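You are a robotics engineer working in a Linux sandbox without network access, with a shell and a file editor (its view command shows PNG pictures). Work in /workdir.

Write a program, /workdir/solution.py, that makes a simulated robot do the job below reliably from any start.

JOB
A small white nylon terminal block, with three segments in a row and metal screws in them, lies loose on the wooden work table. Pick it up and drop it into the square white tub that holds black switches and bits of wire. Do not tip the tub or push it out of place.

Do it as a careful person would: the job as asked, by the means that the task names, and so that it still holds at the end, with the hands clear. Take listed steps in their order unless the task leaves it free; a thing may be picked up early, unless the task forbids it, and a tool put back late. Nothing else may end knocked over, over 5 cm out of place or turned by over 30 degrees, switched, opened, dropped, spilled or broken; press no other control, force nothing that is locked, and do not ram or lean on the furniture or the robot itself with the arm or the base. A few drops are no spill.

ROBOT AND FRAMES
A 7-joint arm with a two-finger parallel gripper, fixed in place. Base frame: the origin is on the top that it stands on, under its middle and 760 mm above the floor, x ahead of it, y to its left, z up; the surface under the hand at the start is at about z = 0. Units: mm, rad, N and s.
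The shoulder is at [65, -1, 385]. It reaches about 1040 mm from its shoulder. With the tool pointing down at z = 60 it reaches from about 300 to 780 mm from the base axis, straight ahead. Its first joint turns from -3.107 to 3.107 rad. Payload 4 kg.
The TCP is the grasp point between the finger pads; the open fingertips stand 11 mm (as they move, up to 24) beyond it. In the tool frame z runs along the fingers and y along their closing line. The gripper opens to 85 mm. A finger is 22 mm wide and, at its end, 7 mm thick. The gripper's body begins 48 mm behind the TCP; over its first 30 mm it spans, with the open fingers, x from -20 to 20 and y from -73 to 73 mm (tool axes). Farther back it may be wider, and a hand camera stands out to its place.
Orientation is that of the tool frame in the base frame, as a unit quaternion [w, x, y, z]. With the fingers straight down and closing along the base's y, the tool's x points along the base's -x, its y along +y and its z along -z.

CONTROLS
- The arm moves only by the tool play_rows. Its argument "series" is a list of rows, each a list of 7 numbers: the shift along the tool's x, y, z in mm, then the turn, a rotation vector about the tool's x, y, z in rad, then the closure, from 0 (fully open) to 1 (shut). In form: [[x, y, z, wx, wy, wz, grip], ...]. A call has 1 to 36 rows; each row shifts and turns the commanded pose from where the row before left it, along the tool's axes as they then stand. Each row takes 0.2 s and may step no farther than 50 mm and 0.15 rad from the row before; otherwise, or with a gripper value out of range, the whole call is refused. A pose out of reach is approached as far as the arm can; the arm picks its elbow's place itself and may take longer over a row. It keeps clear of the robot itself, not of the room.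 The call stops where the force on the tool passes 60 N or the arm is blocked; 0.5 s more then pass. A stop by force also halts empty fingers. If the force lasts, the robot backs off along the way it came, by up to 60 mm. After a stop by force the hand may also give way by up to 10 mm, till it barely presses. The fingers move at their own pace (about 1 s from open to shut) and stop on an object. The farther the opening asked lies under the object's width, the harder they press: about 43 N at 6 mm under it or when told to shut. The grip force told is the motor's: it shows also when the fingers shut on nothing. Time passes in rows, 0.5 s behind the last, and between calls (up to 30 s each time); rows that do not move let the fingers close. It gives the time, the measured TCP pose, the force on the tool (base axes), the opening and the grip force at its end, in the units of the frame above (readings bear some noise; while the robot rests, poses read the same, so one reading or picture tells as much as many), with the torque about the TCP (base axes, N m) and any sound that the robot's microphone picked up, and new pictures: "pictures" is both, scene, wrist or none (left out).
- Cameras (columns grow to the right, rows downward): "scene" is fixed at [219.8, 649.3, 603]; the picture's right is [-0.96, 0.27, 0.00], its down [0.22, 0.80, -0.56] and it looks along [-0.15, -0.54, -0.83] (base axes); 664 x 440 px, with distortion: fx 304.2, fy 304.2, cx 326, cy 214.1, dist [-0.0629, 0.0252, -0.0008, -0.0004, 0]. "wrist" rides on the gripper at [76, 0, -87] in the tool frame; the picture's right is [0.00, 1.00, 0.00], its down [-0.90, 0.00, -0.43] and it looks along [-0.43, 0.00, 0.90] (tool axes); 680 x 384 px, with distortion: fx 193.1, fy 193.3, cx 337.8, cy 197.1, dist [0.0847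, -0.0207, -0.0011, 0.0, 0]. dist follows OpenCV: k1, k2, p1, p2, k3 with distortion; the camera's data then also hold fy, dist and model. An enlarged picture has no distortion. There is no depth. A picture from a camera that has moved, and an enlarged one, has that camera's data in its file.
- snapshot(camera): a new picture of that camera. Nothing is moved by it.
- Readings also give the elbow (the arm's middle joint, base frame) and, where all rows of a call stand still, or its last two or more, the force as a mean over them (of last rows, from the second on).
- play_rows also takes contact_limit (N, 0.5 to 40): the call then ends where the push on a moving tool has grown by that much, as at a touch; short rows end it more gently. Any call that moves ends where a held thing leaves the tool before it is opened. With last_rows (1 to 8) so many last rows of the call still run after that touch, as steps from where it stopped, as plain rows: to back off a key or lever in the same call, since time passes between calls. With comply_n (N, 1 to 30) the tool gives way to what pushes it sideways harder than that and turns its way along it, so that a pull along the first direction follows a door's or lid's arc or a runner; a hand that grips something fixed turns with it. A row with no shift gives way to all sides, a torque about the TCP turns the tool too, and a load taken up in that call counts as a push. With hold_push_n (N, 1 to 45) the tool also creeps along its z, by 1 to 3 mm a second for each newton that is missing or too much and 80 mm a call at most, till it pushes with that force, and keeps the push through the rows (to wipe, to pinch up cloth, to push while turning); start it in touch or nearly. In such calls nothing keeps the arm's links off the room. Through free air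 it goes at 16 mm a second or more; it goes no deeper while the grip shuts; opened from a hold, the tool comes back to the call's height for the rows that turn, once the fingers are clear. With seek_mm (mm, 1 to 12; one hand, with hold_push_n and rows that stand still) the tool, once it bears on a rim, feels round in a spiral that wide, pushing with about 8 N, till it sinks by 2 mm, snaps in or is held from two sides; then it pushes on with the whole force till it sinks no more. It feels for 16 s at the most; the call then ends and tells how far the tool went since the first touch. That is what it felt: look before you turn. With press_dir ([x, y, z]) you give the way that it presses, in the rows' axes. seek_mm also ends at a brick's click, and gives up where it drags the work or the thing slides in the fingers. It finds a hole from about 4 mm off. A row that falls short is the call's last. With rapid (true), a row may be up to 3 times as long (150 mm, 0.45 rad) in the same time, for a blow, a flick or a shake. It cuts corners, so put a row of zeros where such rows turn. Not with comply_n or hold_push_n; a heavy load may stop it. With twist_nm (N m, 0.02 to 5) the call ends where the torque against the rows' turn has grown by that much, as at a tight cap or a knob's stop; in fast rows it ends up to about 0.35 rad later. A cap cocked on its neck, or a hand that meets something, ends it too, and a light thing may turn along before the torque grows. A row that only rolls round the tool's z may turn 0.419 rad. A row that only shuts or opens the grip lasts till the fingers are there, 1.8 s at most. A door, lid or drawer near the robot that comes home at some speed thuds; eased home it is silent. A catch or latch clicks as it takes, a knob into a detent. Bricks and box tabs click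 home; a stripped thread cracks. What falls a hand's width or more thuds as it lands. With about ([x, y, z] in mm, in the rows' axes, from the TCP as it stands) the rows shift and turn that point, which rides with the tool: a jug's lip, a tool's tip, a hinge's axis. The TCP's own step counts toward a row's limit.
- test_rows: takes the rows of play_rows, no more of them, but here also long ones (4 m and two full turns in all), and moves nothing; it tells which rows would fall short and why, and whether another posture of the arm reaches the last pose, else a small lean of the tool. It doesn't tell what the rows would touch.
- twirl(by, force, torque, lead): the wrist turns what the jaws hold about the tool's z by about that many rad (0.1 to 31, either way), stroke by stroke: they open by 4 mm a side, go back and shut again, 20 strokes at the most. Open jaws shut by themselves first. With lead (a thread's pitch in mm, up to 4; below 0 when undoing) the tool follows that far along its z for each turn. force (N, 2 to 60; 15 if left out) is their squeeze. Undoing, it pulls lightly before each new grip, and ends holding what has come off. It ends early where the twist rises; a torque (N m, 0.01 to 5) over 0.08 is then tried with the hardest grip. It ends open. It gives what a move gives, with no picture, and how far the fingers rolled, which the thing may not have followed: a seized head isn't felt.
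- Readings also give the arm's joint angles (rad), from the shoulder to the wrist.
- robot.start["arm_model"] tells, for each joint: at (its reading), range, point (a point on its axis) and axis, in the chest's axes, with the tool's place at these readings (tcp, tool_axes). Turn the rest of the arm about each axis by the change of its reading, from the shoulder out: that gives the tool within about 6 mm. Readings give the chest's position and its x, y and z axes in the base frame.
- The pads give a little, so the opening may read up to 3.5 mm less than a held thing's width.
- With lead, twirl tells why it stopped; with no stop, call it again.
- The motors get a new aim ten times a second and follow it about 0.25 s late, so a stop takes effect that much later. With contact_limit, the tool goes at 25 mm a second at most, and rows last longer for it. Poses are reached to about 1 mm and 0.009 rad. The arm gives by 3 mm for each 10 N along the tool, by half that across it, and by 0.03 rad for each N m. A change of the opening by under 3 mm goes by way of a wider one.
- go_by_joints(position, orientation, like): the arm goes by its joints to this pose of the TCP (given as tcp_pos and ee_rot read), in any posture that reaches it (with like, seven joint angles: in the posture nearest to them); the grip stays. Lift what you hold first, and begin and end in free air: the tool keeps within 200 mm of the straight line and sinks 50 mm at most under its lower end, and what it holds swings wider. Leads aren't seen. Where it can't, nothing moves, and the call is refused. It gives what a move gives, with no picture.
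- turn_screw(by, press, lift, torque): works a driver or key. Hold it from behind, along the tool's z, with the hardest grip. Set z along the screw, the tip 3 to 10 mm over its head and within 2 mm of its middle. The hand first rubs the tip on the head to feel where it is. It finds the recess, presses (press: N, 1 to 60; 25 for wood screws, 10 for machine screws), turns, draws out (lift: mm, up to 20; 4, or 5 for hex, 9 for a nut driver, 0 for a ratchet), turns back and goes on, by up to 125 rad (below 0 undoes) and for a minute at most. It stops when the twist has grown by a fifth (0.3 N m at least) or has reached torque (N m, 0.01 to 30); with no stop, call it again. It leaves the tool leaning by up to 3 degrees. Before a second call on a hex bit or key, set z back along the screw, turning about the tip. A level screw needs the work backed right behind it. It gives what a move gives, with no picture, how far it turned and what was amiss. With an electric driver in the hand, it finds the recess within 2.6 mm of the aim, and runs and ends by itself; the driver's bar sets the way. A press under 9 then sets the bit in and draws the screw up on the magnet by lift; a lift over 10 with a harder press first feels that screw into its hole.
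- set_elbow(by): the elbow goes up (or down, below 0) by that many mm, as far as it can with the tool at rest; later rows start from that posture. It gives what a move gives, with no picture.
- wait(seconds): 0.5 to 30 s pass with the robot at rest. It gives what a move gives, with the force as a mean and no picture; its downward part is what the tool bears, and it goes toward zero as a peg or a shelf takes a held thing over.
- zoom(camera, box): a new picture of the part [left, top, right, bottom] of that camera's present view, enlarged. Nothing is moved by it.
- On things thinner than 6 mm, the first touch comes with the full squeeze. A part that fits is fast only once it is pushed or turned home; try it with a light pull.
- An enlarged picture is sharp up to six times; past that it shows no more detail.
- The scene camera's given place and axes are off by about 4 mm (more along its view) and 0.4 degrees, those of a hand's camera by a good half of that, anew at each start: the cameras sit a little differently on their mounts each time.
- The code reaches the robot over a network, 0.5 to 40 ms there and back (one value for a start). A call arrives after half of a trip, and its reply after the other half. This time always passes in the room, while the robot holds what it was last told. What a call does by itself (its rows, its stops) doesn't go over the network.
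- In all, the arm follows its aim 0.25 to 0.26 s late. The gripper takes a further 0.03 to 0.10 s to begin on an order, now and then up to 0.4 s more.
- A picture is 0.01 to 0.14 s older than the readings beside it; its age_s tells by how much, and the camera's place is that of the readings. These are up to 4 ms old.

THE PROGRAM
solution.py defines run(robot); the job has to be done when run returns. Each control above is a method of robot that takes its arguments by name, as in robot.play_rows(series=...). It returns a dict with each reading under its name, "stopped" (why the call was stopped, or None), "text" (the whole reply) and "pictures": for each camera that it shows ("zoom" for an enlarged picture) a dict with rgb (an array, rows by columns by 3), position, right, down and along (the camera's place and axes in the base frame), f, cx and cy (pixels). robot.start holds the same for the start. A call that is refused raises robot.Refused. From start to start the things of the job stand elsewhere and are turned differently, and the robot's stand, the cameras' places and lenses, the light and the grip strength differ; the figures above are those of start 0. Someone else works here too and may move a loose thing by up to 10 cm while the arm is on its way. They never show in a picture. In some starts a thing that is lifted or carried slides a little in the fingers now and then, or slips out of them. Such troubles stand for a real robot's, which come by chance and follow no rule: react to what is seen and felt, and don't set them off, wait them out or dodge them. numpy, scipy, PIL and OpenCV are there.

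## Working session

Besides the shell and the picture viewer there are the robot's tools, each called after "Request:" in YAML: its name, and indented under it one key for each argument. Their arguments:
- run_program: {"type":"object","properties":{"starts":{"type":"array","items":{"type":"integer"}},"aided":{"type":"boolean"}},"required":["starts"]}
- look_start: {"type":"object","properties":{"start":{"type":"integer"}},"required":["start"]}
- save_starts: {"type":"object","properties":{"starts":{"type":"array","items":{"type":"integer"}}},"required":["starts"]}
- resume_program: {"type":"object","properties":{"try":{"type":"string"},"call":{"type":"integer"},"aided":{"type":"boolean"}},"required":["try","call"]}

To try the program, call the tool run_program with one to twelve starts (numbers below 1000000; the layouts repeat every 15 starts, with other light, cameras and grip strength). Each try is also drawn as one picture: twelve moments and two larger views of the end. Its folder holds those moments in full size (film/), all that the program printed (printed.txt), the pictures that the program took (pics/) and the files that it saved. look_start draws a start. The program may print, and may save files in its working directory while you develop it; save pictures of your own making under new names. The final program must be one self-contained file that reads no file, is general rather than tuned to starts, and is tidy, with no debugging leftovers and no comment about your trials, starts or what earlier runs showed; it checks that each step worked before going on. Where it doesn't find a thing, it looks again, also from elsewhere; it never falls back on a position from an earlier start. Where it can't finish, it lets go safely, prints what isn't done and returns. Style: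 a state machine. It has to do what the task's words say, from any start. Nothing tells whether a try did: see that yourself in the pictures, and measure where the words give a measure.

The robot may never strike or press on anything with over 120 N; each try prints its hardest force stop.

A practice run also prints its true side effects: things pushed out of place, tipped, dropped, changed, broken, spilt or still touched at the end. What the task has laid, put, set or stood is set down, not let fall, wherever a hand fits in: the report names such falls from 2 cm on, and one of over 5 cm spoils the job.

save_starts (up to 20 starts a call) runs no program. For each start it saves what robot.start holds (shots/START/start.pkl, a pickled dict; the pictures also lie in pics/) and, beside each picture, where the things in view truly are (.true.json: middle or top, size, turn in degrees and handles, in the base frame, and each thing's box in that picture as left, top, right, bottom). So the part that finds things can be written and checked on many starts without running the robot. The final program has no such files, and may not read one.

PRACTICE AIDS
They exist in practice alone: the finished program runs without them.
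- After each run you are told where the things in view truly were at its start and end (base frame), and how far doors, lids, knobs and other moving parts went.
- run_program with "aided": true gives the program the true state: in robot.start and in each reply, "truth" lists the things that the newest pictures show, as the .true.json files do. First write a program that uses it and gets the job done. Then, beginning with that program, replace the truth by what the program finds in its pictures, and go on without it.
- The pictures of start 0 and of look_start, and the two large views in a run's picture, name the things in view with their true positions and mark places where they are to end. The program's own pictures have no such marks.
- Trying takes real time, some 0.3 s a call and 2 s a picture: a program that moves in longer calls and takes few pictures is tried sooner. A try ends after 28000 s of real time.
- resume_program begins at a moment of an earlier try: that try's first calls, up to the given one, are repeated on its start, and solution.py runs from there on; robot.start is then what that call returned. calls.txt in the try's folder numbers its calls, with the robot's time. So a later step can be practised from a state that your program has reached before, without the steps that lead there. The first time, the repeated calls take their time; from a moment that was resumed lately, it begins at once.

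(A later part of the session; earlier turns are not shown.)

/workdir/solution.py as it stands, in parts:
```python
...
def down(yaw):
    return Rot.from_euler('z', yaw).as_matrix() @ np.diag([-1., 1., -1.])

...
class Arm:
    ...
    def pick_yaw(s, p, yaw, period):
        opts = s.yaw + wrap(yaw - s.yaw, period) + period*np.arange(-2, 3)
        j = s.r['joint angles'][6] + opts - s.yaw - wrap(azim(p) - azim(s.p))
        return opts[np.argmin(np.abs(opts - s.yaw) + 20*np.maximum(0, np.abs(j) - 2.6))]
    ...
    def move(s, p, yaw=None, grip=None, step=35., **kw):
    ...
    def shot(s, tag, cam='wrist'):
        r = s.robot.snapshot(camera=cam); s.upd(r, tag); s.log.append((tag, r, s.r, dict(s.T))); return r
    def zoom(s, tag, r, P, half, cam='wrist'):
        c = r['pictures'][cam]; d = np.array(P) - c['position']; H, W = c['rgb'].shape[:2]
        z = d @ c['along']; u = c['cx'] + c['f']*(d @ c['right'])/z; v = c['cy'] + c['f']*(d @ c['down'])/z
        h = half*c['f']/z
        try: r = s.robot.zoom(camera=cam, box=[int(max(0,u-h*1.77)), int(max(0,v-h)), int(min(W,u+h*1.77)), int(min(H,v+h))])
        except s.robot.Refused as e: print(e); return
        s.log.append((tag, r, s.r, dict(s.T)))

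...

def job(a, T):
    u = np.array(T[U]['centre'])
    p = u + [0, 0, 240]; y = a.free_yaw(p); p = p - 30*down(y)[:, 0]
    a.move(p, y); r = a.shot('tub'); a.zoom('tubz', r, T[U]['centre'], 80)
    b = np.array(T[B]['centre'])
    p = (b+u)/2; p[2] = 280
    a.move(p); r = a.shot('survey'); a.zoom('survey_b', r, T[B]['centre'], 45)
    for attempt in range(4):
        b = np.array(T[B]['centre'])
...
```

Request:
run_program:
  starts: [1,2,3,4,5,6,7,8,10,11,13,14]
  aided: true

```text
start 1: the program ran to its end; ended at 49 s after 66 calls; force stops 0; side effects: tub blue tipped; tub blue was pushed out of place; picture: runs/003_start1/film.png
truly, at the start (base frame, mm): three-way nylon terminal strip middle [321.0, 581.0, 8.0], turned -67.0 degrees; white parts tub middle [209.0, 357.0, 34.0], turned -128.0 degrees; blackened bulb middle [543.0, 185.0, 88.0], turned -135.0 degrees; brown batten lamp holder middle [543.0, 185.0, 33.0], turned -135.0 degrees; frosted box lid middle [409.0, 239.0, 6.0], turned -140.0 degrees; black charger middle [485.0, 143.0, 8.0], turned 40.0 degrees; plug-in night light middle [456.0, 103.0, 12.0], turned 48.0 degrees; thick grey cable middle [345.0, 374.0, 7.0]; red insulating tape middle [417.0, 57.0, 10.0], turned -135.0 degrees; thick white cable middle [312.0, 390.0, 5.0]; cream plug middle [229.0, 265.0, 7.0], turned -106.0 degrees; cream plug cover middle [232.0, 231.0, 9.0], turned -133.0 degrees; screw connector middle [241.0, 338.0, 5.0], turned -124.0 degrees; teal screwdriver middle [210.0, 93.0, 11.0], turned -134.0 degrees; green sorting tub middle [335.0, -7.0, 25.0], turned -135.0 degrees; grey spade connector middle [235.0, 354.0, 4.0], turned -115.0 degrees
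truly, at the end (base frame, mm): three-way nylon terminal strip middle [218.0, 351.0, 25.0], turned -94.0 degrees; white parts tub middle [209.0, 357.0, 34.0], turned -128.0 degrees; blue sorting tub middle [277.0, 421.0, 60.0], turned -156.0 degrees; thin black wire middle [220.0, 361.0, 17.0]; thin red-brown wire middle [217.0, 326.0, 12.0]; rocker switch middle [205.0, 321.0, 9.0], turned -149.0 degrees; neon indicator lamp middle [220.0, 325.0, 6.0], turned 92.0 degrees; ochre wire middle [187.0, 359.0, 10.0]; screw connector middle [241.0, 338.0, 5.0], turned -124.0 degrees; grey spade connector middle [227.0, 344.0, 4.0], turned 168.0 degrees; white three-way adapter middle [135.0, 301.0, 24.0], turned -129.0 degrees; push switch middle [180.0, 347.0, 10.0], turned -103.0 degrees; grey spade connector middle [235.0, 354.0, 4.0], turned -115.0 degrees; insulating disc middle [192.0, 384.0, 13.0], turned -129.0 degrees; thin tan wire middle [181.0, 380.0, 14.0]; plug contact middle [213.0, 357.0, 4.0], turned -165.0 degrees
move [321. 581.  26.] -> [320.3, 580.7, 66.7] stopped in row 3: the force on the tool changed by as much as was asked; the commanded pose now lies on the row's line, as far along as the tool got 35.5 0.721
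LOST [0.1, 0.1] [321.0, 580.9, 111.9] llow a turn about the tool's z of: [4.363, -2.618]
chest position: [-0.1, -0.0, 384.7]
chest axes: [[1.0, 0.0, 0.0], [0.0, 1.0, 0.0], [0.0, 0.0, 1.0]]
move [321. 581.  26.] -> [321.8, 581.2, 67.2] stopped in row 3: the force on the tool changed by as much as was asked; the commanded pose now lies on the row's line, as far along as the tool got 35.6 0.707
LOST [0.0, 0.0] [320.2, 580.7, 112.0] llow a turn about the tool's z of: [4.363, -2.618]
chest position: [-0.1, -0.0, 384.7]
chest axes: [[1.0, 0.0, 0.0], [0.0, 1.0, 0.0], [0.0, 0.0, 1.0]]
move [321. 581.  26.] -> [321.3, 581.6, 72.5] stopped in row 3: the force on the tool changed by as much as was asked; the commanded pose now lies on the row's line, as far along as the tool got 36.1 0.693
LOST [0.0, 0.0] [321.2, 581.2, 111.6] llow a turn about the tool's z of: [4.363, -2.618]
chest position: [-0.1, -0.0, 384.7]
chest axes: [[1.0, 0.0, 0.0], [0.0, 1.0, 0.0], [0.0, 0.0, 1.0]]
move [209. 357.  54.] -> [209.2, 357.2, 94.4] stopped in row 4: the force on the tool changed by as much as was asked; the commanded pose now lies on the row's line, as far along as the tool got 19.2 0.6
CH end three [209.0, 355.0, 75.0] [218.0, 351.0, 25.0] -94.0 23
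[19.4, 19.2, 19.2]

start 2: the program ran to its end; ended at 25 s after 27 calls; force stops 0; side effects: none; picture: runs/003_start2/film.png
truly, at the start (base frame, mm): three-way nylon terminal strip middle [373.0, 526.0, 8.0], turned 151.0 degrees; white parts tub middle [174.0, 392.0, 34.0], turned -128.0 degrees; blackened bulb middle [508.0, 221.0, 88.0], turned -135.0 degrees; frosted box lid middle [373.0, 274.0, 6.0], turned -140.0 degrees; thick grey cable middle [310.0, 409.0, 7.0]; thick white cable middle [277.0, 426.0, 5.0]; cream plug middle [194.0, 300.0, 7.0], turned -106.0 degrees; thin black wire middle [185.0, 396.0, 17.0]; thin red-brown wire middle [181.0, 361.0, 12.0]; grey spade connector middle [200.0, 389.0, 4.0], turned -115.0 degrees; grey spade connector middle [191.0, 379.0, 4.0], turned 168.0 degrees; neon indicator lamp middle [185.0, 360.0, 6.0], turned 92.0 degrees; cream plug cover middle [197.0, 267.0, 9.0], turned -133.0 degrees; plug contact middle [195.0, 408.0, 4.0], turned -39.0 degrees; brown batten lamp holder middle [508.0, 221.0, 33.0], turned -135.0 degrees; rocker switch middle [170.0, 356.0, 9.0], turned -149.0 degrees
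truly, at the end (base frame, mm): three-way nylon terminal strip middle [180.0, 392.0, 26.0], turned 150.0 degrees; white parts tub middle [174.0, 392.0, 34.0], turned -128.0 degrees; thin black wire middle [185.0, 396.0, 17.0]; thin red-brown wire middle [181.0, 361.0, 12.0]; rocker switch middle [170.0, 356.0, 9.0], turned -149.0 degrees; screw connector middle [205.0, 373.0, 5.0], turned -124.0 degrees; grey spade connector middle [191.0, 379.0, 4.0], turned 168.0 degrees; grey spade connector middle [200.0, 389.0, 4.0], turned -115.0 degrees; neon indicator lamp middle [185.0, 360.0, 6.0], turned 92.0 degrees; ochre wire middle [152.0, 395.0, 11.0]; plug contact middle [217.0, 391.0, 5.0], turned -126.0 degrees; lever switch middle [168.0, 417.0, 9.0], turned 65.0 degrees; insulating disc middle [157.0, 419.0, 13.0], turned -130.0 degrees; thin tan wire middle [146.0, 415.0, 15.0]; plug contact middle [195.0, 408.0, 4.0], turned -39.0 degrees; push switch middle [145.0, 382.0, 10.0], turned -103.0 degrees
move [373. 526. 150.] -> [370.7, 524.2, 148.5] None 85.2 2.023
move [373. 526.  80.] -> [376.2, 526.5, 79.6] None 35.6 1.59
move [174. 392. 112.] -> [173.7, 394.2, 114.1] None 16.9 1.347
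CH end three [175.0, 392.0, 35.0] [180.0, 392.0, 26.0] 150.0 33
[16.9, 16.9, 16.9]

start 3: the program ran to its end; ended at 25 s after 27 calls; force stops 0; side effects: none; picture: runs/003_start3/film.png
truly, at the start (base frame, mm): three-way nylon terminal strip middle [276.0, 607.0, 8.0], turned -67.0 degrees; white parts tub middle [174.0, 392.0, 34.0], turned -128.0 degrees; black three-way adapter middle [62.0, 363.0, 18.0], turned -123.0 degrees; white three-way adapter middle [88.0, 333.0, 17.0], turned -117.0 degrees; black flat plug middle [84.0, 387.0, 7.0], turned -145.0 degrees; black extension lead middle [33.0, 354.0, 3.0]; push switch middle [145.0, 382.0, 10.0], turned -103.0 degrees; thin black wire middle [185.0, 396.0, 17.0]; lever switch middle [168.0, 417.0, 9.0], turned 65.0 degrees; dimmer slider middle [-70.0, 283.0, 34.0], slid to 18.4 (shut 0.0, open 40.0); clear lamp flex middle [122.0, 311.0, 15.0]; rocker switch middle [170.0, 356.0, 9.0], turned -149.0 degrees; grey cord sleeve middle [73.0, 294.0, 5.0], turned -134.0 degrees; braided sleeving middle [100.0, 301.0, 6.0]; translucent connector housing middle [137.0, 323.0, 5.0], turned -94.0 degrees; white lamp holder middle [63.0, 246.0, 19.0], turned 39.0 degrees
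truly, at the end (base frame, mm): three-way nylon terminal strip middle [176.0, 387.0, 27.0], turned -72.0 degrees; white parts tub middle [174.0, 392.0, 34.0], turned -128.0 degrees; thin black wire middle [185.0, 396.0, 17.0]; thin red-brown wire middle [181.0, 361.0, 12.0]; rocker switch middle [170.0, 356.0, 9.0], turned -149.0 degrees; neon indicator lamp middle [184.0, 360.0, 6.0], turned 92.0 degrees; ochre wire middle [152.0, 395.0, 11.0]; push switch middle [145.0, 382.0, 10.0], turned -103.0 degrees; screw connector middle [205.0, 373.0, 5.0], turned -124.0 degrees; grey spade connector middle [191.0, 379.0, 4.0], turned 169.0 degrees; thin tan wire middle [146.0, 415.0, 15.0]; insulating disc middle [157.0, 419.0, 13.0], turned -130.0 degrees; grey spade connector middle [200.0, 389.0, 4.0], turned -115.0 degrees; plug contact middle [178.0, 392.0, 4.0], turned -165.0 degrees; lever switch middle [168.0, 417.0, 9.0], turned 65.0 degrees; yellow wire middle [149.0, 394.0, 6.0]
truly, parts that move: dimmer slider slides from 0 (shut) to 40 (open) mm: 18.4 at the start, 18.4 to 18.4 on the way, 18.4 at the end
move [225.  499.5 280. ] -> [223.9, 502.3, 282.3] None 85.3 1.887
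move [276. 607. 150.] -> [275.9, 603.0, 150.2] None 85.3 1.922
move [276. 607.  26.] -> [276.5, 607.8, 29.4] stopped in row 8: the force on the tool changed by as much as was asked; the commanded pose now lies on the row's line, as far along as the tool got 35.3 0.902
move [174. 392. 150.] -> [172.0, 393.4, 152.2] None 28.7 0.923
CH end three [175.0, 390.0, 32.0] [176.0, 387.0, 27.0] -72.0 26
[17.1, 16.8, 16.8]

start 4: the program ran to its end; ended at 23 s after 27 calls; force stops 0; side effects: none; picture: runs/003_start4/film.png
truly, at the start (base frame, mm): three-way nylon terminal strip middle [361.0, 516.0, 8.0], turned -171.0 degrees; white parts tub middle [174.0, 392.0, 34.0], turned -128.0 degrees; thin black wire middle [185.0, 396.0, 17.0]; insulating disc middle [157.0, 419.0, 13.0], turned -129.0 degrees; lever switch middle [168.0, 417.0, 9.0], turned 65.0 degrees; push switch middle [145.0, 382.0, 10.0], turned -103.0 degrees; yellow wire middle [149.0, 394.0, 7.0]; rocker switch middle [170.0, 356.0, 9.0], turned -149.0 degrees; black three-way adapter middle [62.0, 363.0, 18.0], turned -123.0 degrees; white three-way adapter middle [88.0, 333.0, 17.0], turned -117.0 degrees; black flat plug middle [84.0, 387.0, 7.0], turned -145.0 degrees; clear lamp flex middle [122.0, 311.0, 15.0]; translucent connector housing middle [137.0, 323.0, 5.0], turned -94.0 degrees; thick white cable middle [277.0, 426.0, 5.0]; cream plug middle [193.0, 300.0, 7.0], turned -106.0 degrees; white flush socket middle [166.0, 271.0, 12.0], turned -107.0 degrees
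truly, at the end (base frame, mm): three-way nylon terminal strip middle [178.0, 389.0, 26.0], turned -170.0 degrees; white parts tub middle [174.0, 392.0, 34.0], turned -128.0 degrees; thin black wire middle [185.0, 396.0, 17.0]; thin red-brown wire middle [181.0, 361.0, 12.0]; insulating disc middle [157.0, 419.0, 13.0], turned -129.0 degrees; lever switch middle [168.0, 417.0, 9.0], turned 65.0 degrees; grey spade connector middle [200.0, 389.0, 4.0], turned -115.0 degrees; plug contact middle [217.0, 391.0, 5.0], turned -126.0 degrees; ochre wire middle [152.0, 395.0, 11.0]; thin tan wire middle [146.0, 415.0, 15.0]; grey spade connector middle [191.0, 379.0, 4.0], turned 168.0 degrees; plug contact middle [195.0, 408.0, 4.0], turned -39.0 degrees; screw connector middle [205.0, 373.0, 5.0], turned -124.0 degrees; plug contact middle [200.0, 419.0, 4.0], turned -35.0 degrees; rocker switch middle [170.0, 356.0, 9.0], turned -149.0 degrees; neon indicator lamp middle [184.0, 360.0, 6.0], turned 92.0 degrees
move [267.5 454.  280. ] -> [268.6, 451.2, 280.0] None 85.3 1.95
CH end three [176.0, 391.0, 32.0] [178.0, 389.0, 26.0] -170.0 32
[16.6, 16.6, 16.6]

start 5: the program ran to its end; ended at 24 s after 27 calls; force stops 0; side effects: none; picture: runs/003_start5/film.png
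truly, at the start (base frame, mm): three-way nylon terminal strip middle [257.0, 562.0, 8.0], turned -27.0 degrees; white parts tub middle [174.0, 392.0, 34.0], turned -128.0 degrees; thin black wire middle [185.0, 396.0, 17.0]; thick white cable middle [277.0, 426.0, 5.0]; grey spade connector middle [174.0, 434.0, 7.0], turned 59.0 degrees; insulating disc middle [157.0, 419.0, 13.0], turned -129.0 degrees; plug contact middle [182.0, 435.0, 4.0], turned -38.0 degrees; plug contact middle [200.0, 419.0, 4.0], turned -35.0 degrees; lever switch middle [168.0, 417.0, 9.0], turned 65.0 degrees; thin tan wire middle [146.0, 415.0, 15.0]; plug contact middle [195.0, 408.0, 4.0], turned -39.0 degrees; thick grey cable middle [310.0, 409.0, 7.0]; grey spade connector middle [200.0, 389.0, 4.0], turned -115.0 degrees; ochre wire middle [152.0, 395.0, 11.0]; yellow wire middle [147.0, 419.0, 5.0]; yellow wire middle [149.0, 394.0, 7.0]
truly, at the end (base frame, mm): three-way nylon terminal strip middle [179.0, 392.0, 26.0], turned -33.0 degrees; white parts tub middle [174.0, 392.0, 34.0], turned -128.0 degrees; thin black wire middle [185.0, 396.0, 17.0]; thin red-brown wire middle [181.0, 361.0, 12.0]; rocker switch middle [170.0, 356.0, 9.0], turned -149.0 degrees; screw connector middle [205.0, 373.0, 5.0], turned -124.0 degrees; grey spade connector middle [191.0, 379.0, 4.0], turned 168.0 degrees; grey spade connector middle [200.0, 389.0, 4.0], turned -115.0 degrees; neon indicator lamp middle [184.0, 360.0, 6.0], turned 92.0 degrees; ochre wire middle [152.0, 395.0, 11.0]; plug contact middle [217.0, 391.0, 5.0], turned -126.0 degrees; insulating disc middle [157.0, 419.0, 13.0], turned -129.0 degrees; lever switch middle [168.0, 417.0, 9.0], turned 65.0 degrees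; thin tan wire middle [146.0, 415.0, 15.0]; plug contact middle [195.0, 408.0, 4.0], turned -39.0 degrees; push switch middle [145.0, 382.0, 10.0], turned -103.0 degrees
CH end three [172.0, 392.0, 36.0] [179.0, 392.0, 26.0] -33.0 33
[17.2, 17.2, 17.2]

start 6: the program ran to its end; ended at 31 s after 33 calls; force stops 0; side effects: none; picture: runs/003_start6/film.png
truly, at the start (base frame, mm): three-way nylon terminal strip middle [397.0, 533.0, 8.0], turned -176.0 degrees; white parts tub middle [174.0, 392.0, 34.0], turned -128.0 degrees; dimmer slider middle [-70.0, 283.0, 34.0], slid to 18.4 (shut 0.0, open 40.0); black three-way adapter middle [62.0, 363.0, 18.0], turned -123.0 degrees; black extension lead middle [33.0, 354.0, 3.0]; foot dimmer middle [-72.0, 258.0, 15.0], turned -176.0 degrees; black flat plug middle [84.0, 387.0, 7.0], turned -145.0 degrees; white three-way adapter middle [88.0, 333.0, 17.0], turned -117.0 degrees; grey cord sleeve middle [73.0, 294.0, 5.0], turned -134.0 degrees; white lamp holder middle [63.0, 246.0, 19.0], turned 39.0 degrees; medium black terminal block middle [90.0, 292.0, 7.0], turned -133.0 degrees; push switch middle [145.0, 382.0, 10.0], turned -103.0 degrees; braided sleeving middle [100.0, 301.0, 6.0]; clear lamp flex middle [122.0, 311.0, 15.0]; thin wired white flex middle [4.0, 219.0, 3.0]; black trailing socket middle [7.0, 209.0, 8.0], turned 27.0 degrees
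truly, at the end (base frame, mm): three-way nylon terminal strip middle [177.0, 393.0, 28.0], turned 173.0 degrees; white parts tub middle [174.0, 392.0, 34.0], turned -128.0 degrees; thin black wire middle [185.0, 396.0, 17.0]; thin red-brown wire middle [181.0, 361.0, 12.0]; lever switch middle [168.0, 417.0, 9.0], turned 65.0 degrees; insulating disc middle [157.0, 419.0, 13.0], turned -129.0 degrees; grey spade connector middle [200.0, 389.0, 4.0], turned -115.0 degrees; plug contact middle [217.0, 391.0, 5.0], turned -126.0 degrees; grey spade connector middle [191.0, 379.0, 4.0], turned 168.0 degrees; screw connector middle [205.0, 373.0, 5.0], turned -124.0 degrees; ochre wire middle [152.0, 395.0, 11.0]; plug contact middle [195.0, 408.0, 4.0], turned -39.0 degrees; thin tan wire middle [146.0, 415.0, 15.0]; rocker switch middle [170.0, 356.0, 9.0], turned -149.0 degrees; plug contact middle [200.0, 419.0, 4.0], turned -35.0 degrees; neon indicator lamp middle [184.0, 360.0, 6.0], turned 92.0 degrees
truly, parts that move: dimmer slider slides from 0 (shut) to 40 (open) mm: 18.4 at the start, 18.4 to 18.4 on the way, 18.4 at the end
CH b26 three [397.0, 533.0, 8.0] [447.0, 495.0, 8.0] 179.0 0
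CH end three [175.0, 391.0, 36.0] [177.0, 393.0, 28.0] 173.0 32
[17.0, 17.0, 17.0]

start 7: the program ran to its end; ended at 25 s after 27 calls; force stops 0; side effects: none; picture: runs/003_start7/film.png
truly, at the start (base frame, mm): three-way nylon terminal strip middle [630.0, 168.0, 8.0], turned 99.0 degrees; white parts tub middle [400.0, 154.0, 34.0], turned -173.0 degrees; thin black wire middle [411.0, 149.0, 17.0]; thin tan wire middle [397.0, 190.0, 15.0]; insulating disc middle [407.0, 185.0, 13.0], turned -174.0 degrees; ochre wire middle [387.0, 171.0, 11.0]; lever switch middle [414.0, 176.0, 9.0], turned 20.0 degrees; push switch middle [373.0, 168.0, 10.0], turned -148.0 degrees; yellow wire middle [384.0, 173.0, 7.0]; yellow wire middle [400.0, 192.0, 5.0]; rocker switch middle [372.0, 132.0, 9.0], turned 166.0 degrees; neon indicator lamp middle [385.0, 124.0, 6.0], turned 47.0 degrees; white three-way adapter middle [298.0, 173.0, 17.0], turned -162.0 degrees; black three-way adapter middle [301.0, 213.0, 18.0], turned -168.0 degrees; clear lamp flex middle [306.0, 133.0, 15.0]; small black terminal block middle [347.0, 133.0, 3.0], turned 83.0 degrees
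truly, at the end (base frame, mm): three-way nylon terminal strip middle [402.0, 150.0, 24.0], turned 98.0 degrees; white parts tub middle [400.0, 154.0, 34.0], turned -173.0 degrees; thin black wire middle [408.0, 150.0, 17.0]; thin red-brown wire middle [384.0, 127.0, 13.0]; rocker switch middle [372.0, 132.0, 9.0], turned 166.0 degrees; screw connector middle [409.0, 119.0, 5.0], turned -169.0 degrees; neon indicator lamp middle [385.0, 124.0, 6.0], turned 47.0 degrees; grey spade connector middle [403.0, 133.0, 4.0], turned 124.0 degrees; grey spade connector middle [417.0, 134.0, 4.0], turned -160.0 degrees; insulating disc middle [406.0, 186.0, 13.0], turned -176.0 degrees; plug contact middle [430.0, 123.0, 5.0], turned -171.0 degrees; lever switch middle [412.0, 178.0, 9.0], turned 19.0 degrees; plug contact middle [403.0, 152.0, 4.0], turned 150.0 degrees; thin tan wire middle [397.0, 191.0, 14.0]; ochre wire middle [384.0, 172.0, 9.0]; push switch middle [370.0, 168.0, 10.0], turned -147.0 degrees
move [630. 168.  26.] -> [630.7, 168.8, 30.5] stopped in row 8: the force on the tool changed by as much as was asked; the commanded pose now lies on the row's line, as far along as the tool got 35.6 1.248
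CH end three [399.0, 153.0, 25.0] [402.0, 150.0, 24.0] 98.0 27
[14.9, 14.9, 14.9]

start 8: the program ran to its end; ended at 24 s after 27 calls; force stops 0; side effects: none; picture: runs/003_start8/film.png
truly, at the start (base frame, mm): three-way nylon terminal strip middle [180.0, 479.0, 8.0], turned 50.0 degrees; white parts tub middle [209.0, 357.0, 34.0], turned -128.0 degrees; blackened bulb middle [543.0, 185.0, 88.0], turned -135.0 degrees; frosted box lid middle [409.0, 239.0, 6.0], turned -140.0 degrees; brown batten lamp holder middle [543.0, 185.0, 33.0], turned -135.0 degrees; thick grey cable middle [345.0, 374.0, 7.0]; black charger middle [486.0, 143.0, 8.0], turned 40.0 degrees; plug-in night light middle [456.0, 103.0, 12.0], turned 48.0 degrees; thick white cable middle [312.0, 390.0, 5.0]; red insulating tape middle [417.0, 57.0, 10.0], turned -135.0 degrees; cream plug middle [229.0, 265.0, 7.0], turned -106.0 degrees; screw connector middle [241.0, 338.0, 5.0], turned -124.0 degrees; cream plug cover middle [233.0, 231.0, 9.0], turned -133.0 degrees; thin black wire middle [220.0, 361.0, 17.0]; grey spade connector middle [235.0, 354.0, 4.0], turned -115.0 degrees; stripped grey cable end middle [330.0, 482.0, 4.0], turned 119.0 degrees
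truly, at the end (base frame, mm): three-way nylon terminal strip middle [218.0, 355.0, 25.0], turned 13.0 degrees; white parts tub middle [209.0, 357.0, 34.0], turned -128.0 degrees; thin black wire middle [220.0, 361.0, 17.0]; insulating disc middle [192.0, 383.0, 13.0], turned -130.0 degrees; thin tan wire middle [181.0, 380.0, 15.0]; lever switch middle [203.0, 382.0, 9.0], turned 65.0 degrees; ochre wire middle [187.0, 359.0, 11.0]; grey spade connector middle [209.0, 398.0, 7.0], turned 59.0 degrees; plug contact middle [231.0, 373.0, 4.0], turned -39.0 degrees; plug contact middle [236.0, 384.0, 4.0], turned -35.0 degrees; thin red-brown wire middle [216.0, 326.0, 12.0]; grey spade connector middle [235.0, 354.0, 4.0], turned -115.0 degrees; plug contact middle [217.0, 400.0, 4.0], turned -38.0 degrees; plug contact middle [213.0, 357.0, 4.0], turned -165.0 degrees; plug contact middle [252.0, 356.0, 5.0], turned -126.0 degrees; grey spade connector middle [199.0, 404.0, 4.0], turned -129.0 degrees
CH end three [208.0, 356.0, 31.0] [218.0, 355.0, 25.0] 13.0 32
[16.7, 16.7, 16.7]

start 10: the program ran to its end; ended at 25 s after 27 calls; force stops 0; side effects: none; picture: runs/003_start10/film.png
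truly, at the start (base frame, mm): three-way nylon terminal strip middle [387.0, 508.0, 8.0], turned -36.0 degrees; white parts tub middle [174.0, 392.0, 34.0], turned -128.0 degrees; black three-way adapter middle [62.0, 363.0, 18.0], turned -123.0 degrees; black flat plug middle [84.0, 387.0, 7.0], turned -145.0 degrees; black extension lead middle [33.0, 354.0, 3.0]; dimmer slider middle [-70.0, 283.0, 34.0], slid to 18.4 (shut 0.0, open 40.0); white three-way adapter middle [88.0, 333.0, 17.0], turned -117.0 degrees; insulating disc middle [157.0, 419.0, 13.0], turned -129.0 degrees; push switch middle [145.0, 382.0, 10.0], turned -103.0 degrees; grey cord sleeve middle [73.0, 294.0, 5.0], turned -134.0 degrees; lever switch middle [168.0, 417.0, 9.0], turned 65.0 degrees; clear lamp flex middle [122.0, 311.0, 15.0]; thin black wire middle [185.0, 396.0, 17.0]; foot dimmer middle [-72.0, 258.0, 15.0], turned -176.0 degrees; braided sleeving middle [100.0, 301.0, 6.0]; medium black terminal block middle [90.0, 292.0, 7.0], turned -133.0 degrees
truly, at the end (base frame, mm): three-way nylon terminal strip middle [176.0, 392.0, 35.0], turned -36.0 degrees; white parts tub middle [174.0, 392.0, 34.0], turned -128.0 degrees; thin black wire middle [185.0, 396.0, 17.0]; thin red-brown wire middle [181.0, 361.0, 12.0]; rocker switch middle [170.0, 356.0, 9.0], turned -149.0 degrees; screw connector middle [205.0, 373.0, 5.0], turned -124.0 degrees; neon indicator lamp middle [184.0, 360.0, 6.0], turned 92.0 degrees; grey spade connector middle [191.0, 379.0, 4.0], turned 168.0 degrees; ochre wire middle [152.0, 395.0, 11.0]; grey spade connector middle [200.0, 389.0, 4.0], turned -115.0 degrees; plug contact middle [217.0, 391.0, 5.0], turned -126.0 degrees; insulating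 disc middle [157.0, 419.0, 13.0], turned -129.0 degrees; lever switch middle [168.0, 417.0, 9.0], turned 65.0 degrees; plug contact middle [178.0, 392.0, 4.0], turned -165.0 degrees; thin tan wire middle [146.0, 415.0, 15.0]; push switch middle [145.0, 382.0, 10.0], turned -103.0 degrees
truly, parts that move: dimmer slider slides from 0 (shut) to 40 (open) mm: 18.4 at the start, 18.4 to 18.4 on the way, 18.4 at the end
[16.8, 16.8, 16.8]

start 11: the program ran to its end; ended at 26 s after 27 calls; force stops 0; side effects: none; picture: runs/003_start11/film.png
truly, at the start (base frame, mm): three-way nylon terminal strip middle [599.0, 268.0, 8.0], turned 137.0 degrees; white parts tub middle [400.0, 154.0, 34.0], turned -173.0 degrees; blackened bulb middle [515.0, -203.0, 88.0], turned 180.0 degrees; frosted box lid middle [458.0, -70.0, 6.0], turned 175.0 degrees; brown batten lamp holder middle [515.0, -203.0, 33.0], turned 180.0 degrees; thick grey cable middle [509.0, 70.0, 7.0]; thick white cable middle [497.0, 105.0, 5.0]; black charger middle [444.0, -193.0, 8.0], turned -5.0 degrees; plug-in night light middle [396.0, -200.0, 12.0], turned 3.0 degrees; thin black wire middle [411.0, 149.0, 17.0]; cream plug middle [349.0, 75.0, 7.0], turned -151.0 degrees; cream plug cover middle [328.0, 49.0, 9.0], turned -178.0 degrees; plug contact middle [403.0, 151.0, 4.0], turned 150.0 degrees; rocker switch middle [372.0, 131.0, 9.0], turned 166.0 degrees; lever switch middle [414.0, 176.0, 9.0], turned 20.0 degrees; black cord grip middle [333.0, 85.0, 4.0], turned -152.0 degrees
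truly, at the end (base frame, mm): three-way nylon terminal strip middle [400.0, 151.0, 27.0], turned 135.0 degrees; white parts tub middle [400.0, 154.0, 34.0], turned -173.0 degrees; thin tan wire middle [397.0, 190.0, 15.0]; thin black wire middle [411.0, 149.0, 17.0]; ochre wire middle [387.0, 171.0, 11.0]; insulating disc middle [407.0, 185.0, 13.0], turned -174.0 degrees; push switch middle [373.0, 168.0, 10.0], turned -148.0 degrees; grey spade connector middle [379.0, 183.0, 9.0], turned 117.0 degrees; yellow wire middle [384.0, 173.0, 7.0]; thin red-brown wire middle [384.0, 127.0, 12.0]; lever switch middle [414.0, 176.0, 9.0], turned 20.0 degrees; rocker switch middle [372.0, 131.0, 9.0], turned 166.0 degrees; yellow wire middle [400.0, 192.0, 5.0]; plug contact middle [392.0, 167.0, 4.0], turned -120.0 degrees; grey spade connector middle [357.0, 181.0, 4.0], turned -83.0 degrees; grey spade connector middle [398.0, 186.0, 4.0], turned -173.0 degrees
CH end three [399.0, 155.0, 36.0] [400.0, 151.0, 27.0] 135.0 34
[17.0, 17.0, 17.0]

start 13: the program ran to its end; ended at 25 s after 27 calls; force stops 0; side effects: none; picture: runs/003_start13/film.png
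truly, at the start (base frame, mm): three-way nylon terminal strip middle [216.0, 605.0, 8.0], turned 8.0 degrees; white parts tub middle [174.0, 392.0, 34.0], turned -128.0 degrees; blackened bulb middle [508.0, 221.0, 88.0], turned -135.0 degrees; brown batten lamp holder middle [508.0, 221.0, 33.0], turned -135.0 degrees; black charger middle [450.0, 178.0, 8.0], turned 40.0 degrees; plug-in night light middle [421.0, 139.0, 12.0], turned 48.0 degrees; frosted box lid middle [373.0, 275.0, 6.0], turned -140.0 degrees; red insulating tape middle [382.0, 92.0, 10.0], turned -135.0 degrees; thick grey cable middle [310.0, 409.0, 7.0]; green sorting tub middle [300.0, 28.0, 25.0], turned -135.0 degrees; thick white cable middle [277.0, 426.0, 5.0]; teal screwdriver middle [174.0, 128.0, 11.0], turned -134.0 degrees
truly, at the end (base frame, mm): three-way nylon terminal strip middle [177.0, 390.0, 26.0], turned 8.0 degrees; white parts tub middle [174.0, 392.0, 34.0], turned -128.0 degrees; thin black wire middle [185.0, 396.0, 17.0]; thin red-brown wire middle [181.0, 361.0, 12.0]; insulating disc middle [157.0, 419.0, 13.0], turned -129.0 degrees; lever switch middle [168.0, 417.0, 9.0], turned 65.0 degrees; grey spade connector middle [200.0, 389.0, 4.0], turned -115.0 degrees; plug contact middle [217.0, 391.0, 5.0], turned -126.0 degrees; ochre wire middle [152.0, 395.0, 11.0]; thin tan wire middle [146.0, 415.0, 15.0]; grey spade connector middle [192.0, 379.0, 4.0], turned 168.0 degrees; plug contact middle [195.0, 408.0, 4.0], turned -39.0 degrees; screw connector middle [205.0, 373.0, 5.0], turned -124.0 degrees; plug contact middle [200.0, 419.0, 4.0], turned -35.0 degrees; rocker switch middle [170.0, 356.0, 9.0], turned -149.0 degrees; neon indicator lamp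 middle [184.0, 360.0, 6.0], turned 92.0 degrees
CH end three [175.0, 392.0, 35.0] [177.0, 390.0, 26.0] 8.0 33
[17.0, 17.0, 17.0]

start 14: the program ran to its end; ended at 52 s after 66 calls; force stops 0; side effects: terminal tipped; tub blue was pushed out of place; adapter white was pushed out of place; flex clear was pushed out of place; picture: runs/003_start14/film.png
truly, at the start (base frame, mm): three-way nylon terminal strip middle [726.0, 151.0, 8.0], turned -157.0 degrees; white parts tub middle [400.0, 154.0, 34.0], turned -173.0 degrees; blackened bulb middle [515.0, -203.0, 88.0], turned 180.0 degrees; frosted box lid middle [458.0, -70.0, 6.0], turned 175.0 degrees; thick grey cable middle [509.0, 70.0, 7.0]; thick white cable middle [497.0, 105.0, 5.0]; brown batten lamp holder middle [515.0, -203.0, 33.0], turned 180.0 degrees; black charger middle [444.0, -193.0, 8.0], turned -5.0 degrees; thin black wire middle [411.0, 149.0, 17.0]; cream plug middle [349.0, 75.0, 7.0], turned -151.0 degrees; cream plug cover middle [328.0, 49.0, 9.0], turned -178.0 degrees; plug-in night light middle [396.0, -200.0, 12.0], turned 3.0 degrees; plug contact middle [427.0, 150.0, 4.0], turned -84.0 degrees; rocker switch middle [372.0, 131.0, 9.0], turned 166.0 degrees; plug contact middle [403.0, 151.0, 4.0], turned 150.0 degrees; black cord grip middle [333.0, 85.0, 4.0], turned -152.0 degrees
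truly, at the end (base frame, mm): three-way nylon terminal strip middle [407.0, 136.0, 22.0], turned -164.0 degrees; white parts tub middle [400.0, 154.0, 34.0], turned -173.0 degrees; blue sorting tub middle [393.0, 194.0, 93.0], turned -168.0 degrees; thin black wire middle [411.0, 149.0, 17.0]; rocker switch middle [372.0, 131.0, 9.0], turned 166.0 degrees; thin red-brown wire middle [384.0, 125.0, 8.0]; neon indicator lamp middle [385.0, 124.0, 6.0], turned 47.0 degrees; grey spade connector middle [403.0, 133.0, 4.0], turned 124.0 degrees; screw connector middle [409.0, 118.0, 5.0], turned -169.0 degrees; grey spade connector middle [416.0, 135.0, 4.0], turned -160.0 degrees; translucent connector housing middle [324.0, 130.0, 5.0], turned -136.0 degrees; crimp cover middle [330.0, 119.0, 3.0], turned -150.0 degrees; plug contact middle [427.0, 151.0, 4.0], turned -84.0 degrees; plug contact middle [430.0, 123.0, 5.0], turned -170.0 degrees; plug contact middle [438.0, 154.0, 4.0], turned -80.0 degrees; black three-way adapter middle [301.0, 212.0, 18.0], turned -168.0 degrees
truly, parts that move: terminals drawer slides from 0 (shut) to 125 (open) mm: 0 at the start, 0 to 0 on the way, 0 at the end; tape drawer slides from 0 (shut) to 125 (open) mm: 0 at the start, 0 to 0 on the way, 0 at the end; contacts drawer slides from 0 (shut) to 125 (open) mm: 0 at the start, 0 to 0 on the way, 0 at the end; wood screws drawer slides from 0 (shut) to 125 (open) mm: 0 at the start, 0 to 0 on the way, 0 at the end; fuses drawer slides from 0 (shut) to 125 (open) mm: -0 at the start, -0 to -0 on the way, -0 at the end; plugs drawer slides from 0 (shut) to 125 (open) mm: 0 at the start, 0 to 0 on the way, 0 at the end; wire nuts drawer slides from 0 (shut) to 125 (open) mm: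 0 at the start, 0 to 0 on the way, 0 at the end; roses drawer slides from 0 (shut) to 125 (open) mm: 0 at the start, 0 to 0 on the way, 0 at the end
move [726. 151. 150.] -> [726.6, 152.0, 146.7] None 85.3 2.583
move [726. 151.  80.] -> [725.9, 152.0, 83.6] None 35.6 -0.073
move [726. 151.  26.] -> [726.2, 152.0, 72.5] stopped in row 4: the force on the tool changed by as much as was asked; the commanded pose now lies on the row's line, as far along as the tool got 35.6 -0.072
LOST [0.0, 0.0] [726.4, 150.0, 112.6] allow a turn about the tool's z of: [3.316, -3.142]
chest position: [-0.0, 0.0, 384.9]
chest axes: [[1.0, 0.0, 0.0], [0.0, 1.0, 0.0], [0.0, 0.0, 1.0]]
move [726. 151.  26.] -> [725.9, 151.2, 72.5] stopped in row 3: the force on the tool changed by as much as was asked; the commanded pose now lies on the row's line, as far along as the tool got 35.4 -0.054
LOST [0.0, 0.0] [727.1, 150.3, 111.6] allow a turn about the tool's z of: [3.316, -3.142]
chest position: [-0.0, 0.0, 384.9]
chest axes: [[1.0, 0.0, 0.0], [0.0, 1.0, 0.0], [0.0, 0.0, 1.0]]
move [726. 150.  80.] -> [724.6, 148.1, 81.9] None 35.2 -0.073
move [726. 150.  26.] -> [726.1, 150.2, 70.4] stopped in row 3: the force on the tool changed by as much as was asked; the commanded pose now lies on the row's line, as far along as the tool got 35.2 -0.068
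move [726. 150. 112.] -> [727.6, 152.1, 88.1] stopped in row 3: the held thing left the tool; the commanded pose is now the measured one 0.3 -0.07
LOST [0.3, 0.3] [727.6, 152.1, 88.1]  [[1.0, 0.0, 0.0001], [0.0, 1.0, 0.0], [-0.0001, 0.0, 1.0]]
stopped in row 3: the held thing left the tool; the commanded pose is now the measured one
move [727.6 152.1 200. ] -> [723.9, 153.7, 195.7] None 85.2 -0.03
move [400. 154.  54.] -> [399.1, 154.6, 94.7] stopped in row 4: the force on the tool changed by as much as was asked; the commanded pose now lies on the row's line, as far along as the tool got 19.6 -0.841
CH end three [398.0, 153.0, 76.0] [407.0, 136.0, 22.0] -164.0 89
[19.4, 19.6, 19.6]
```

```bash
cd /workdir; cat > mont.py <<'EOF'
import pickle,cv2,numpy as np,sys
def montage(items,out,cols=3,w=480,h=272):
    ims=[]
    for name,rgb in items:
        s=min(w/rgb.shape[1],h/rgb.shape[0]); a=cv2.resize(np.ascontiguousarray(rgb[:,:,::-1]),None,fx=s,fy=s,interpolation=cv2.INTER_AREA)[:h,:w]
        im=np.zeros((h,w,3),np.uint8); im[:a.shape[0],:a.shape[1]]=a
        cv2.putText(im,name,(3,13),0,.45,(0,255,0),1); ims.append(im)
    while len(ims)%cols: ims.append(ims[0]*0)
    cv2.imwrite(out,np.vstack([np.hstack(ims[k:k+cols]) for k in range(0,len(ims),cols)]))
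EOF
python3 -c "
from mont import *
it=[]
for s in (1,14,7,3):
    L=pickle.load(open(f'runs/003_start{s}/log.pkl','rb'))
    for t in ('b150z','b80','b26'):
        e=[e for e in L if e[0]==t][0]; it.append((f'{s} {t} {e[2][\"tcp_pos\"]}',list(e[1]['pictures'].values())[0]['rgb']))
    print(s,[ (t['centre'],t.get('size'),t.get('yaw')) for n,t in L[-1][3].items() if 'blue' in n][:1], [ (t['centre'],t.get('size'),t.get('yaw')) for n,t in L[3][3].items() if 'blue' in n or 'cabinet' in n or 'cork' in n])
montage(it,'pics/a.png')
"
```

```text
1 [([277.0, 421.0, 60.0], [98.0, 95.0, 50.0], -156.0)] []
14 [([393.0, 194.0, 93.0], [98.0, 95.0, 50.0], -168.0)] [([715.0, 225.0, 25.0], [98.0, 95.0, 50.0], 180.0)]
7 [([716.0, 226.0, 25.0], [98.0, 95.0, 50.0], -180.0)] []
3 [([347.0, 666.0, 25.0], [98.0, 95.0, 50.0], -135.0)] []
```

View /workdir/pics/a.png

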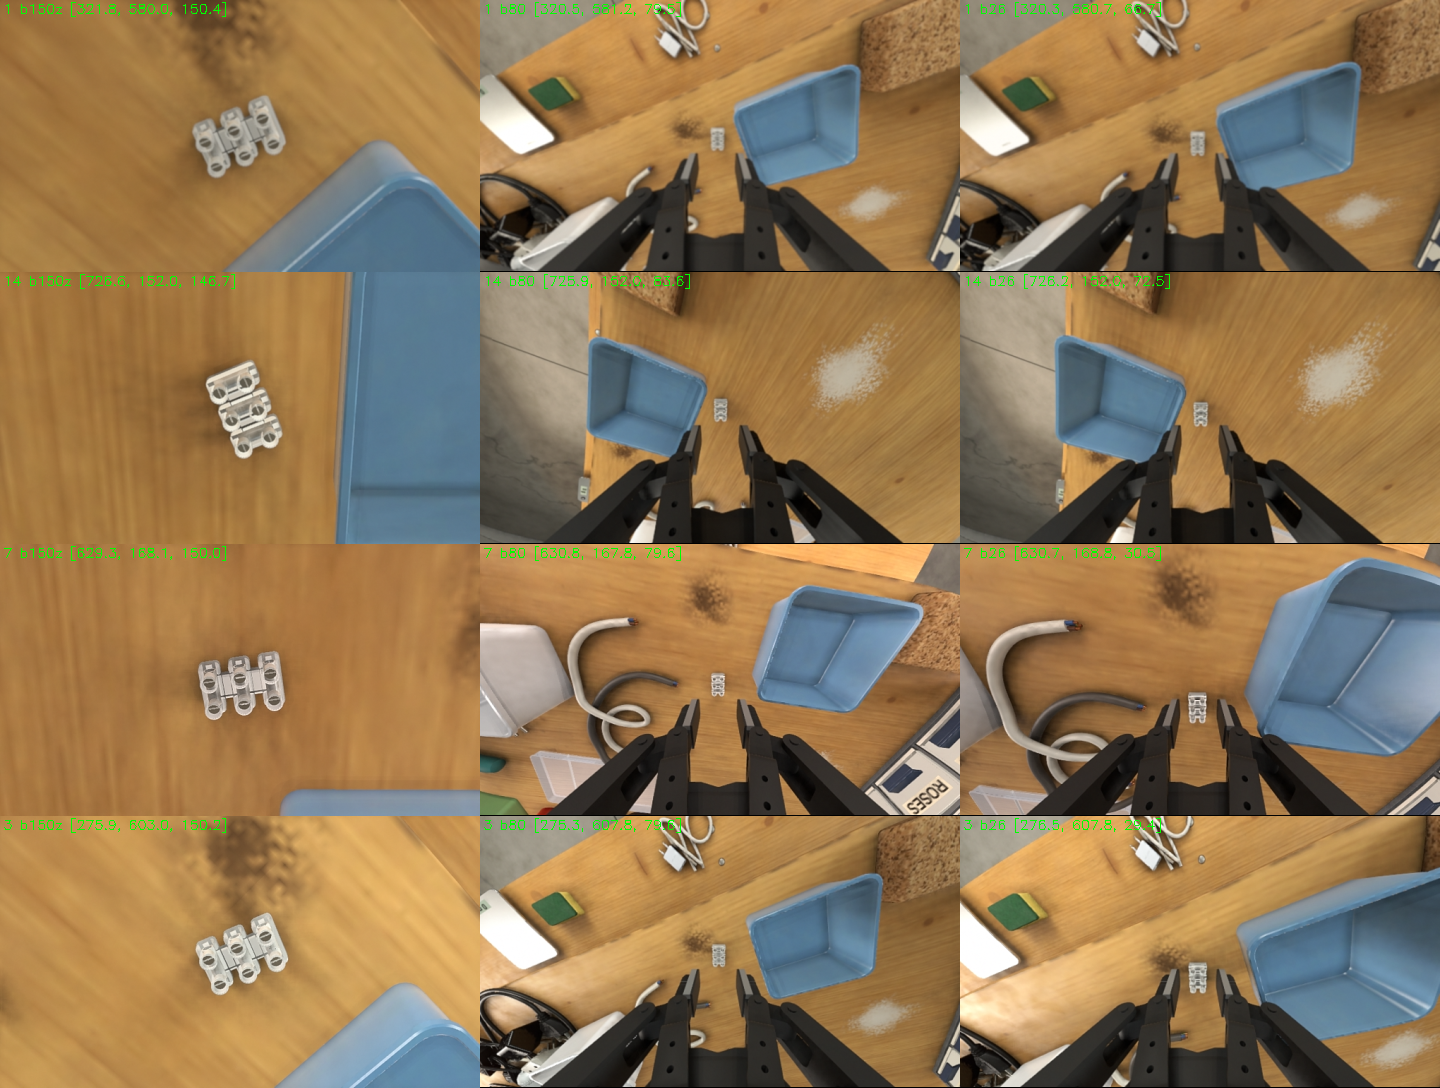

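```bash
cd /workdir; cp solution.py aided.py; python3 - <<'EOF'
s=open('aided.py').read()
s=s[:s.index('def job(a, T):')]+'''
def rot_to(a, p, R, grip):
    a.grip = grip
    d = np.array(p) - a.p; w = Rot.from_matrix(a.R.T @ R).as_rotvec()
    n = int(max(1, np.ceil(np.linalg.norm(d)/30), np.ceil(np.linalg.norm(w)/.13)))
    rows = []; C = a.R
    for i in range(n):
        rows.append([*(C.T @ d/n), *(w/n), grip]); C = C @ Rot.from_rotvec(w/n).as_matrix()
    rows += [[0]*6+[grip]]*5
    a.r = a.robot.play_rows(series=[[float(v) for v in r] for r in rows])

def job(a, T):
    c = a.robot.start['pictures']['scene']
    p = np.array([440., 330, 330]); d = p - c['position']; d /= np.linalg.norm(d)
    z = np.array([0,0,-1.]); z -= d*(z@d); z /= np.linalg.norm(z)
    x = -d; R = np.c_[x, np.cross(z, x), z]
    for g in (0, .5, .66, .8):
        rot_to(a, p, R, g); r = a.shot('g', 'scene'); a.zoom('front', r, p - 40*z, 90, 'scene')
    R = R @ Rot.from_euler('z', -np.pi/2).as_matrix()
    rot_to(a, p, R, .6); r = a.shot('g', 'scene'); a.zoom('side', r, p - 60*z, 120, 'scene')
    rot_to(a, p, down(0), 0)
    for q in (760, 790, 820, 850):
        P = np.array([q*np.cos(.2), q*np.sin(.2), 26]); dd = a.R.T @ (P - a.p)
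        print(q, a.robot.test_rows(series=[[*map(float, dd), 0, 0, 0, 0]])['text'][:200])
    spot = np.array([430., 480, 0])
    for k, (ax, ang) in enumerate([('y', 1.0), ('x', .9), ('y', -.9), ('x', -.9), ('y', .9), ('x', .9)]):
        b = np.array(T[B]['centre'])
        a.move([b[0], b[1], 120], grip=.45)
        r = a.shot('t'); b = np.array(T[B]['centre'])
        yaw = a.pick_yaw(b, np.radians(T[B]['yaw']), np.pi)
        a.move([b[0], b[1], 70], yaw); a.move([b[0], b[1], 26], step=8, contact_limit=5); a.move(a.p, grip=1.)
        a.move([b[0], b[1], 110]); a.move(spot + [0, 0, 110], 0.)
        rot_to(a, spot + [0, 0, 75], down(0) @ Rot.from_euler(ax, ang).as_matrix(), 1.)
        rot_to(a, a.p, a.R, .3)
        rot_to(a, spot + [0, 0, 250], down(0), 0); r = a.shot('tumble250'); a.zoom('tumble250z', r, T[B]['centre'], 45)
        b = np.array(T[B]['centre']); print(T[B]['centre'], T[B]['yaw'], T[B]['tilt'], T[B]['foot_top_z'])
        a.move(b + [40, 0, 130], 0.); r = a.shot('tumble130'); a.zoom('tumble130z', r, T[B]['centre'], 45)
'''
open('solution.py','w').write(s)
EOF
```

```text
(no output)
```

Request:
run_program:
  starts: [8]
  aided: true

```text
start 8: the program ran to its end; ended at 147 s after 110 calls; force stops 0; side effects: none; picture: runs/004_start8/film.png
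truly, at the start (base frame, mm): three-way nylon terminal strip middle [180.0, 479.0, 8.0], turned 50.0 degrees; white parts tub middle [209.0, 357.0, 34.0], turned -128.0 degrees; blackened bulb middle [543.0, 185.0, 88.0], turned -135.0 degrees; frosted box lid middle [409.0, 239.0, 6.0], turned -140.0 degrees; brown batten lamp holder middle [543.0, 185.0, 33.0], turned -135.0 degrees; thick grey cable middle [345.0, 374.0, 7.0]; black charger middle [486.0, 143.0, 8.0], turned 40.0 degrees; plug-in night light middle [456.0, 103.0, 12.0], turned 48.0 degrees; thick white cable middle [312.0, 390.0, 5.0]; red insulating tape middle [417.0, 57.0, 10.0], turned -135.0 degrees; cream plug middle [229.0, 265.0, 7.0], turned -106.0 degrees; screw connector middle [241.0, 338.0, 5.0], turned -124.0 degrees; cream plug cover middle [233.0, 231.0, 9.0], turned -133.0 degrees; thin black wire middle [220.0, 361.0, 17.0]; grey spade connector middle [235.0, 354.0, 4.0], turned -115.0 degrees; stripped grey cable end middle [330.0, 482.0, 4.0], turned 119.0 degrees
truly, at the end (base frame, mm): three-way nylon terminal strip middle [431.0, 455.0, 9.0], turned 4.0 degrees; white parts tub middle [209.0, 357.0, 34.0], turned -128.0 degrees; stripped grey cable end middle [435.0, 403.0, 4.0], turned 177.0 degrees; stripped white cable end middle [409.0, 386.0, 3.0], turned 177.0 degrees; stripped grey cable end middle [330.0, 482.0, 4.0], turned 119.0 degrees; thick grey cable middle [345.0, 374.0, 7.0]; thick white cable middle [312.0, 390.0, 5.0]; blue sorting tub middle [402.0, 636.0, 25.0], turned -135.0 degrees; frosted box lid middle [409.0, 239.0, 6.0], turned -140.0 degrees; blackened bulb middle [543.0, 185.0, 88.0], turned -135.0 degrees; plug contact middle [231.0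, 373.0, 4.0], turned -39.0 degrees; grey spade connector middle [235.0, 354.0, 4.0], turned -115.0 degrees; screw connector middle [241.0, 338.0, 5.0], turned -124.0 degrees; thin black wire middle [220.0, 361.0, 17.0]; grey spade connector middle [209.0, 398.0, 7.0], turned 59.0 degrees; lever switch middle [203.0, 382.0, 9.0], turned 65.0 degrees
truly, parts that move: contacts drawer slides from 0 (shut) to 125 (open) mm: 0 at the start, 0 to 0 on the way, 0 at the end; wood screws drawer slides from 0 (shut) to 125 (open) mm: 0 at the start, 0 to 0 on the way, 0 at the end; glands drawer slides from 0 (shut) to 125 (open) mm: 0 at the start, 0 to 0 on the way, 0 at the end; washers drawer slides from 0 (shut) to 125 (open) mm: 0 at the start, 0 to 0 on the way, 0 at the end; terminals drawer slides from 0 (shut) to 125 (open) mm: 0 at the start, 0 to 0 on the way, 0 at the end; tape drawer slides from 0 (shut) to 125 (open) mm: 0 at the start, 0 to 0 on the way, 0 at the end; fuses drawer slides from 0 (shut) to 125 (open) mm: -0 at the start, -0 to -0 on the way, -0 at the end
760 every row is in reach
790 every row is in reach
820 would fall short: row 1 (row 1: joint 4 at its end (1 is at the shoulder); short by 36.0 mm and 0.0 rad; no clear posture reaches the last pose from here; it does with the tool turned by [0.0, -0.262,
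850 would fall short: row 1 (row 1: joint 4 at its end (1 is at the shoulder); short by 79.0 mm and 0.0 rad; no clear posture reaches the last pose from here; it does with the tool turned by [0.367, -0.36
CH tumble250 three [180.0, 479.0, 8.0] [392.0, 415.0, 9.0] 69.0 98
[392.0, 415.0, 9.0] 69.0 98 [-1.0, 18.0]
move [430. 480. 110.] -> [433.1, 478.9, 109.9] stopped in row 17: the held thing left the tool; the commanded pose is now the measured one 0.0 1.751
CH tumble250 three [392.0, 415.0, 9.0] [427.0, 461.0, 9.0] 151.0 98
[427.0, 461.0, 9.0] 151.0 98 [-1.0, 18.0]
CH tumble250 three [427.0, 461.0, 9.0] [461.0, 479.0, 9.0] 176.0 98
[461.0, 479.0, 9.0] 176.0 98 [-1.0, 18.0]
CH tumble250 three [461.0, 479.0, 9.0] [405.0, 557.0, 9.0] -98.0 90
[405.0, 557.0, 9.0] -98.0 90 [0.0, 17.0]
move [405. 557.  26.] -> [404.8, 557.8, 70.8] stopped in row 2: the force on the tool changed by as much as was asked; the commanded pose now lies on the row's line, as far along as the tool got 47.0 0.351
[405.0, 557.0, 9.0] -98.0 90 [0.0, 17.0]
CH tumble250 three [405.0, 557.0, 9.0] [431.0, 455.0, 9.0] 4.0 90
[431.0, 455.0, 9.0] 4.0 90 [0.0, 17.0]
```

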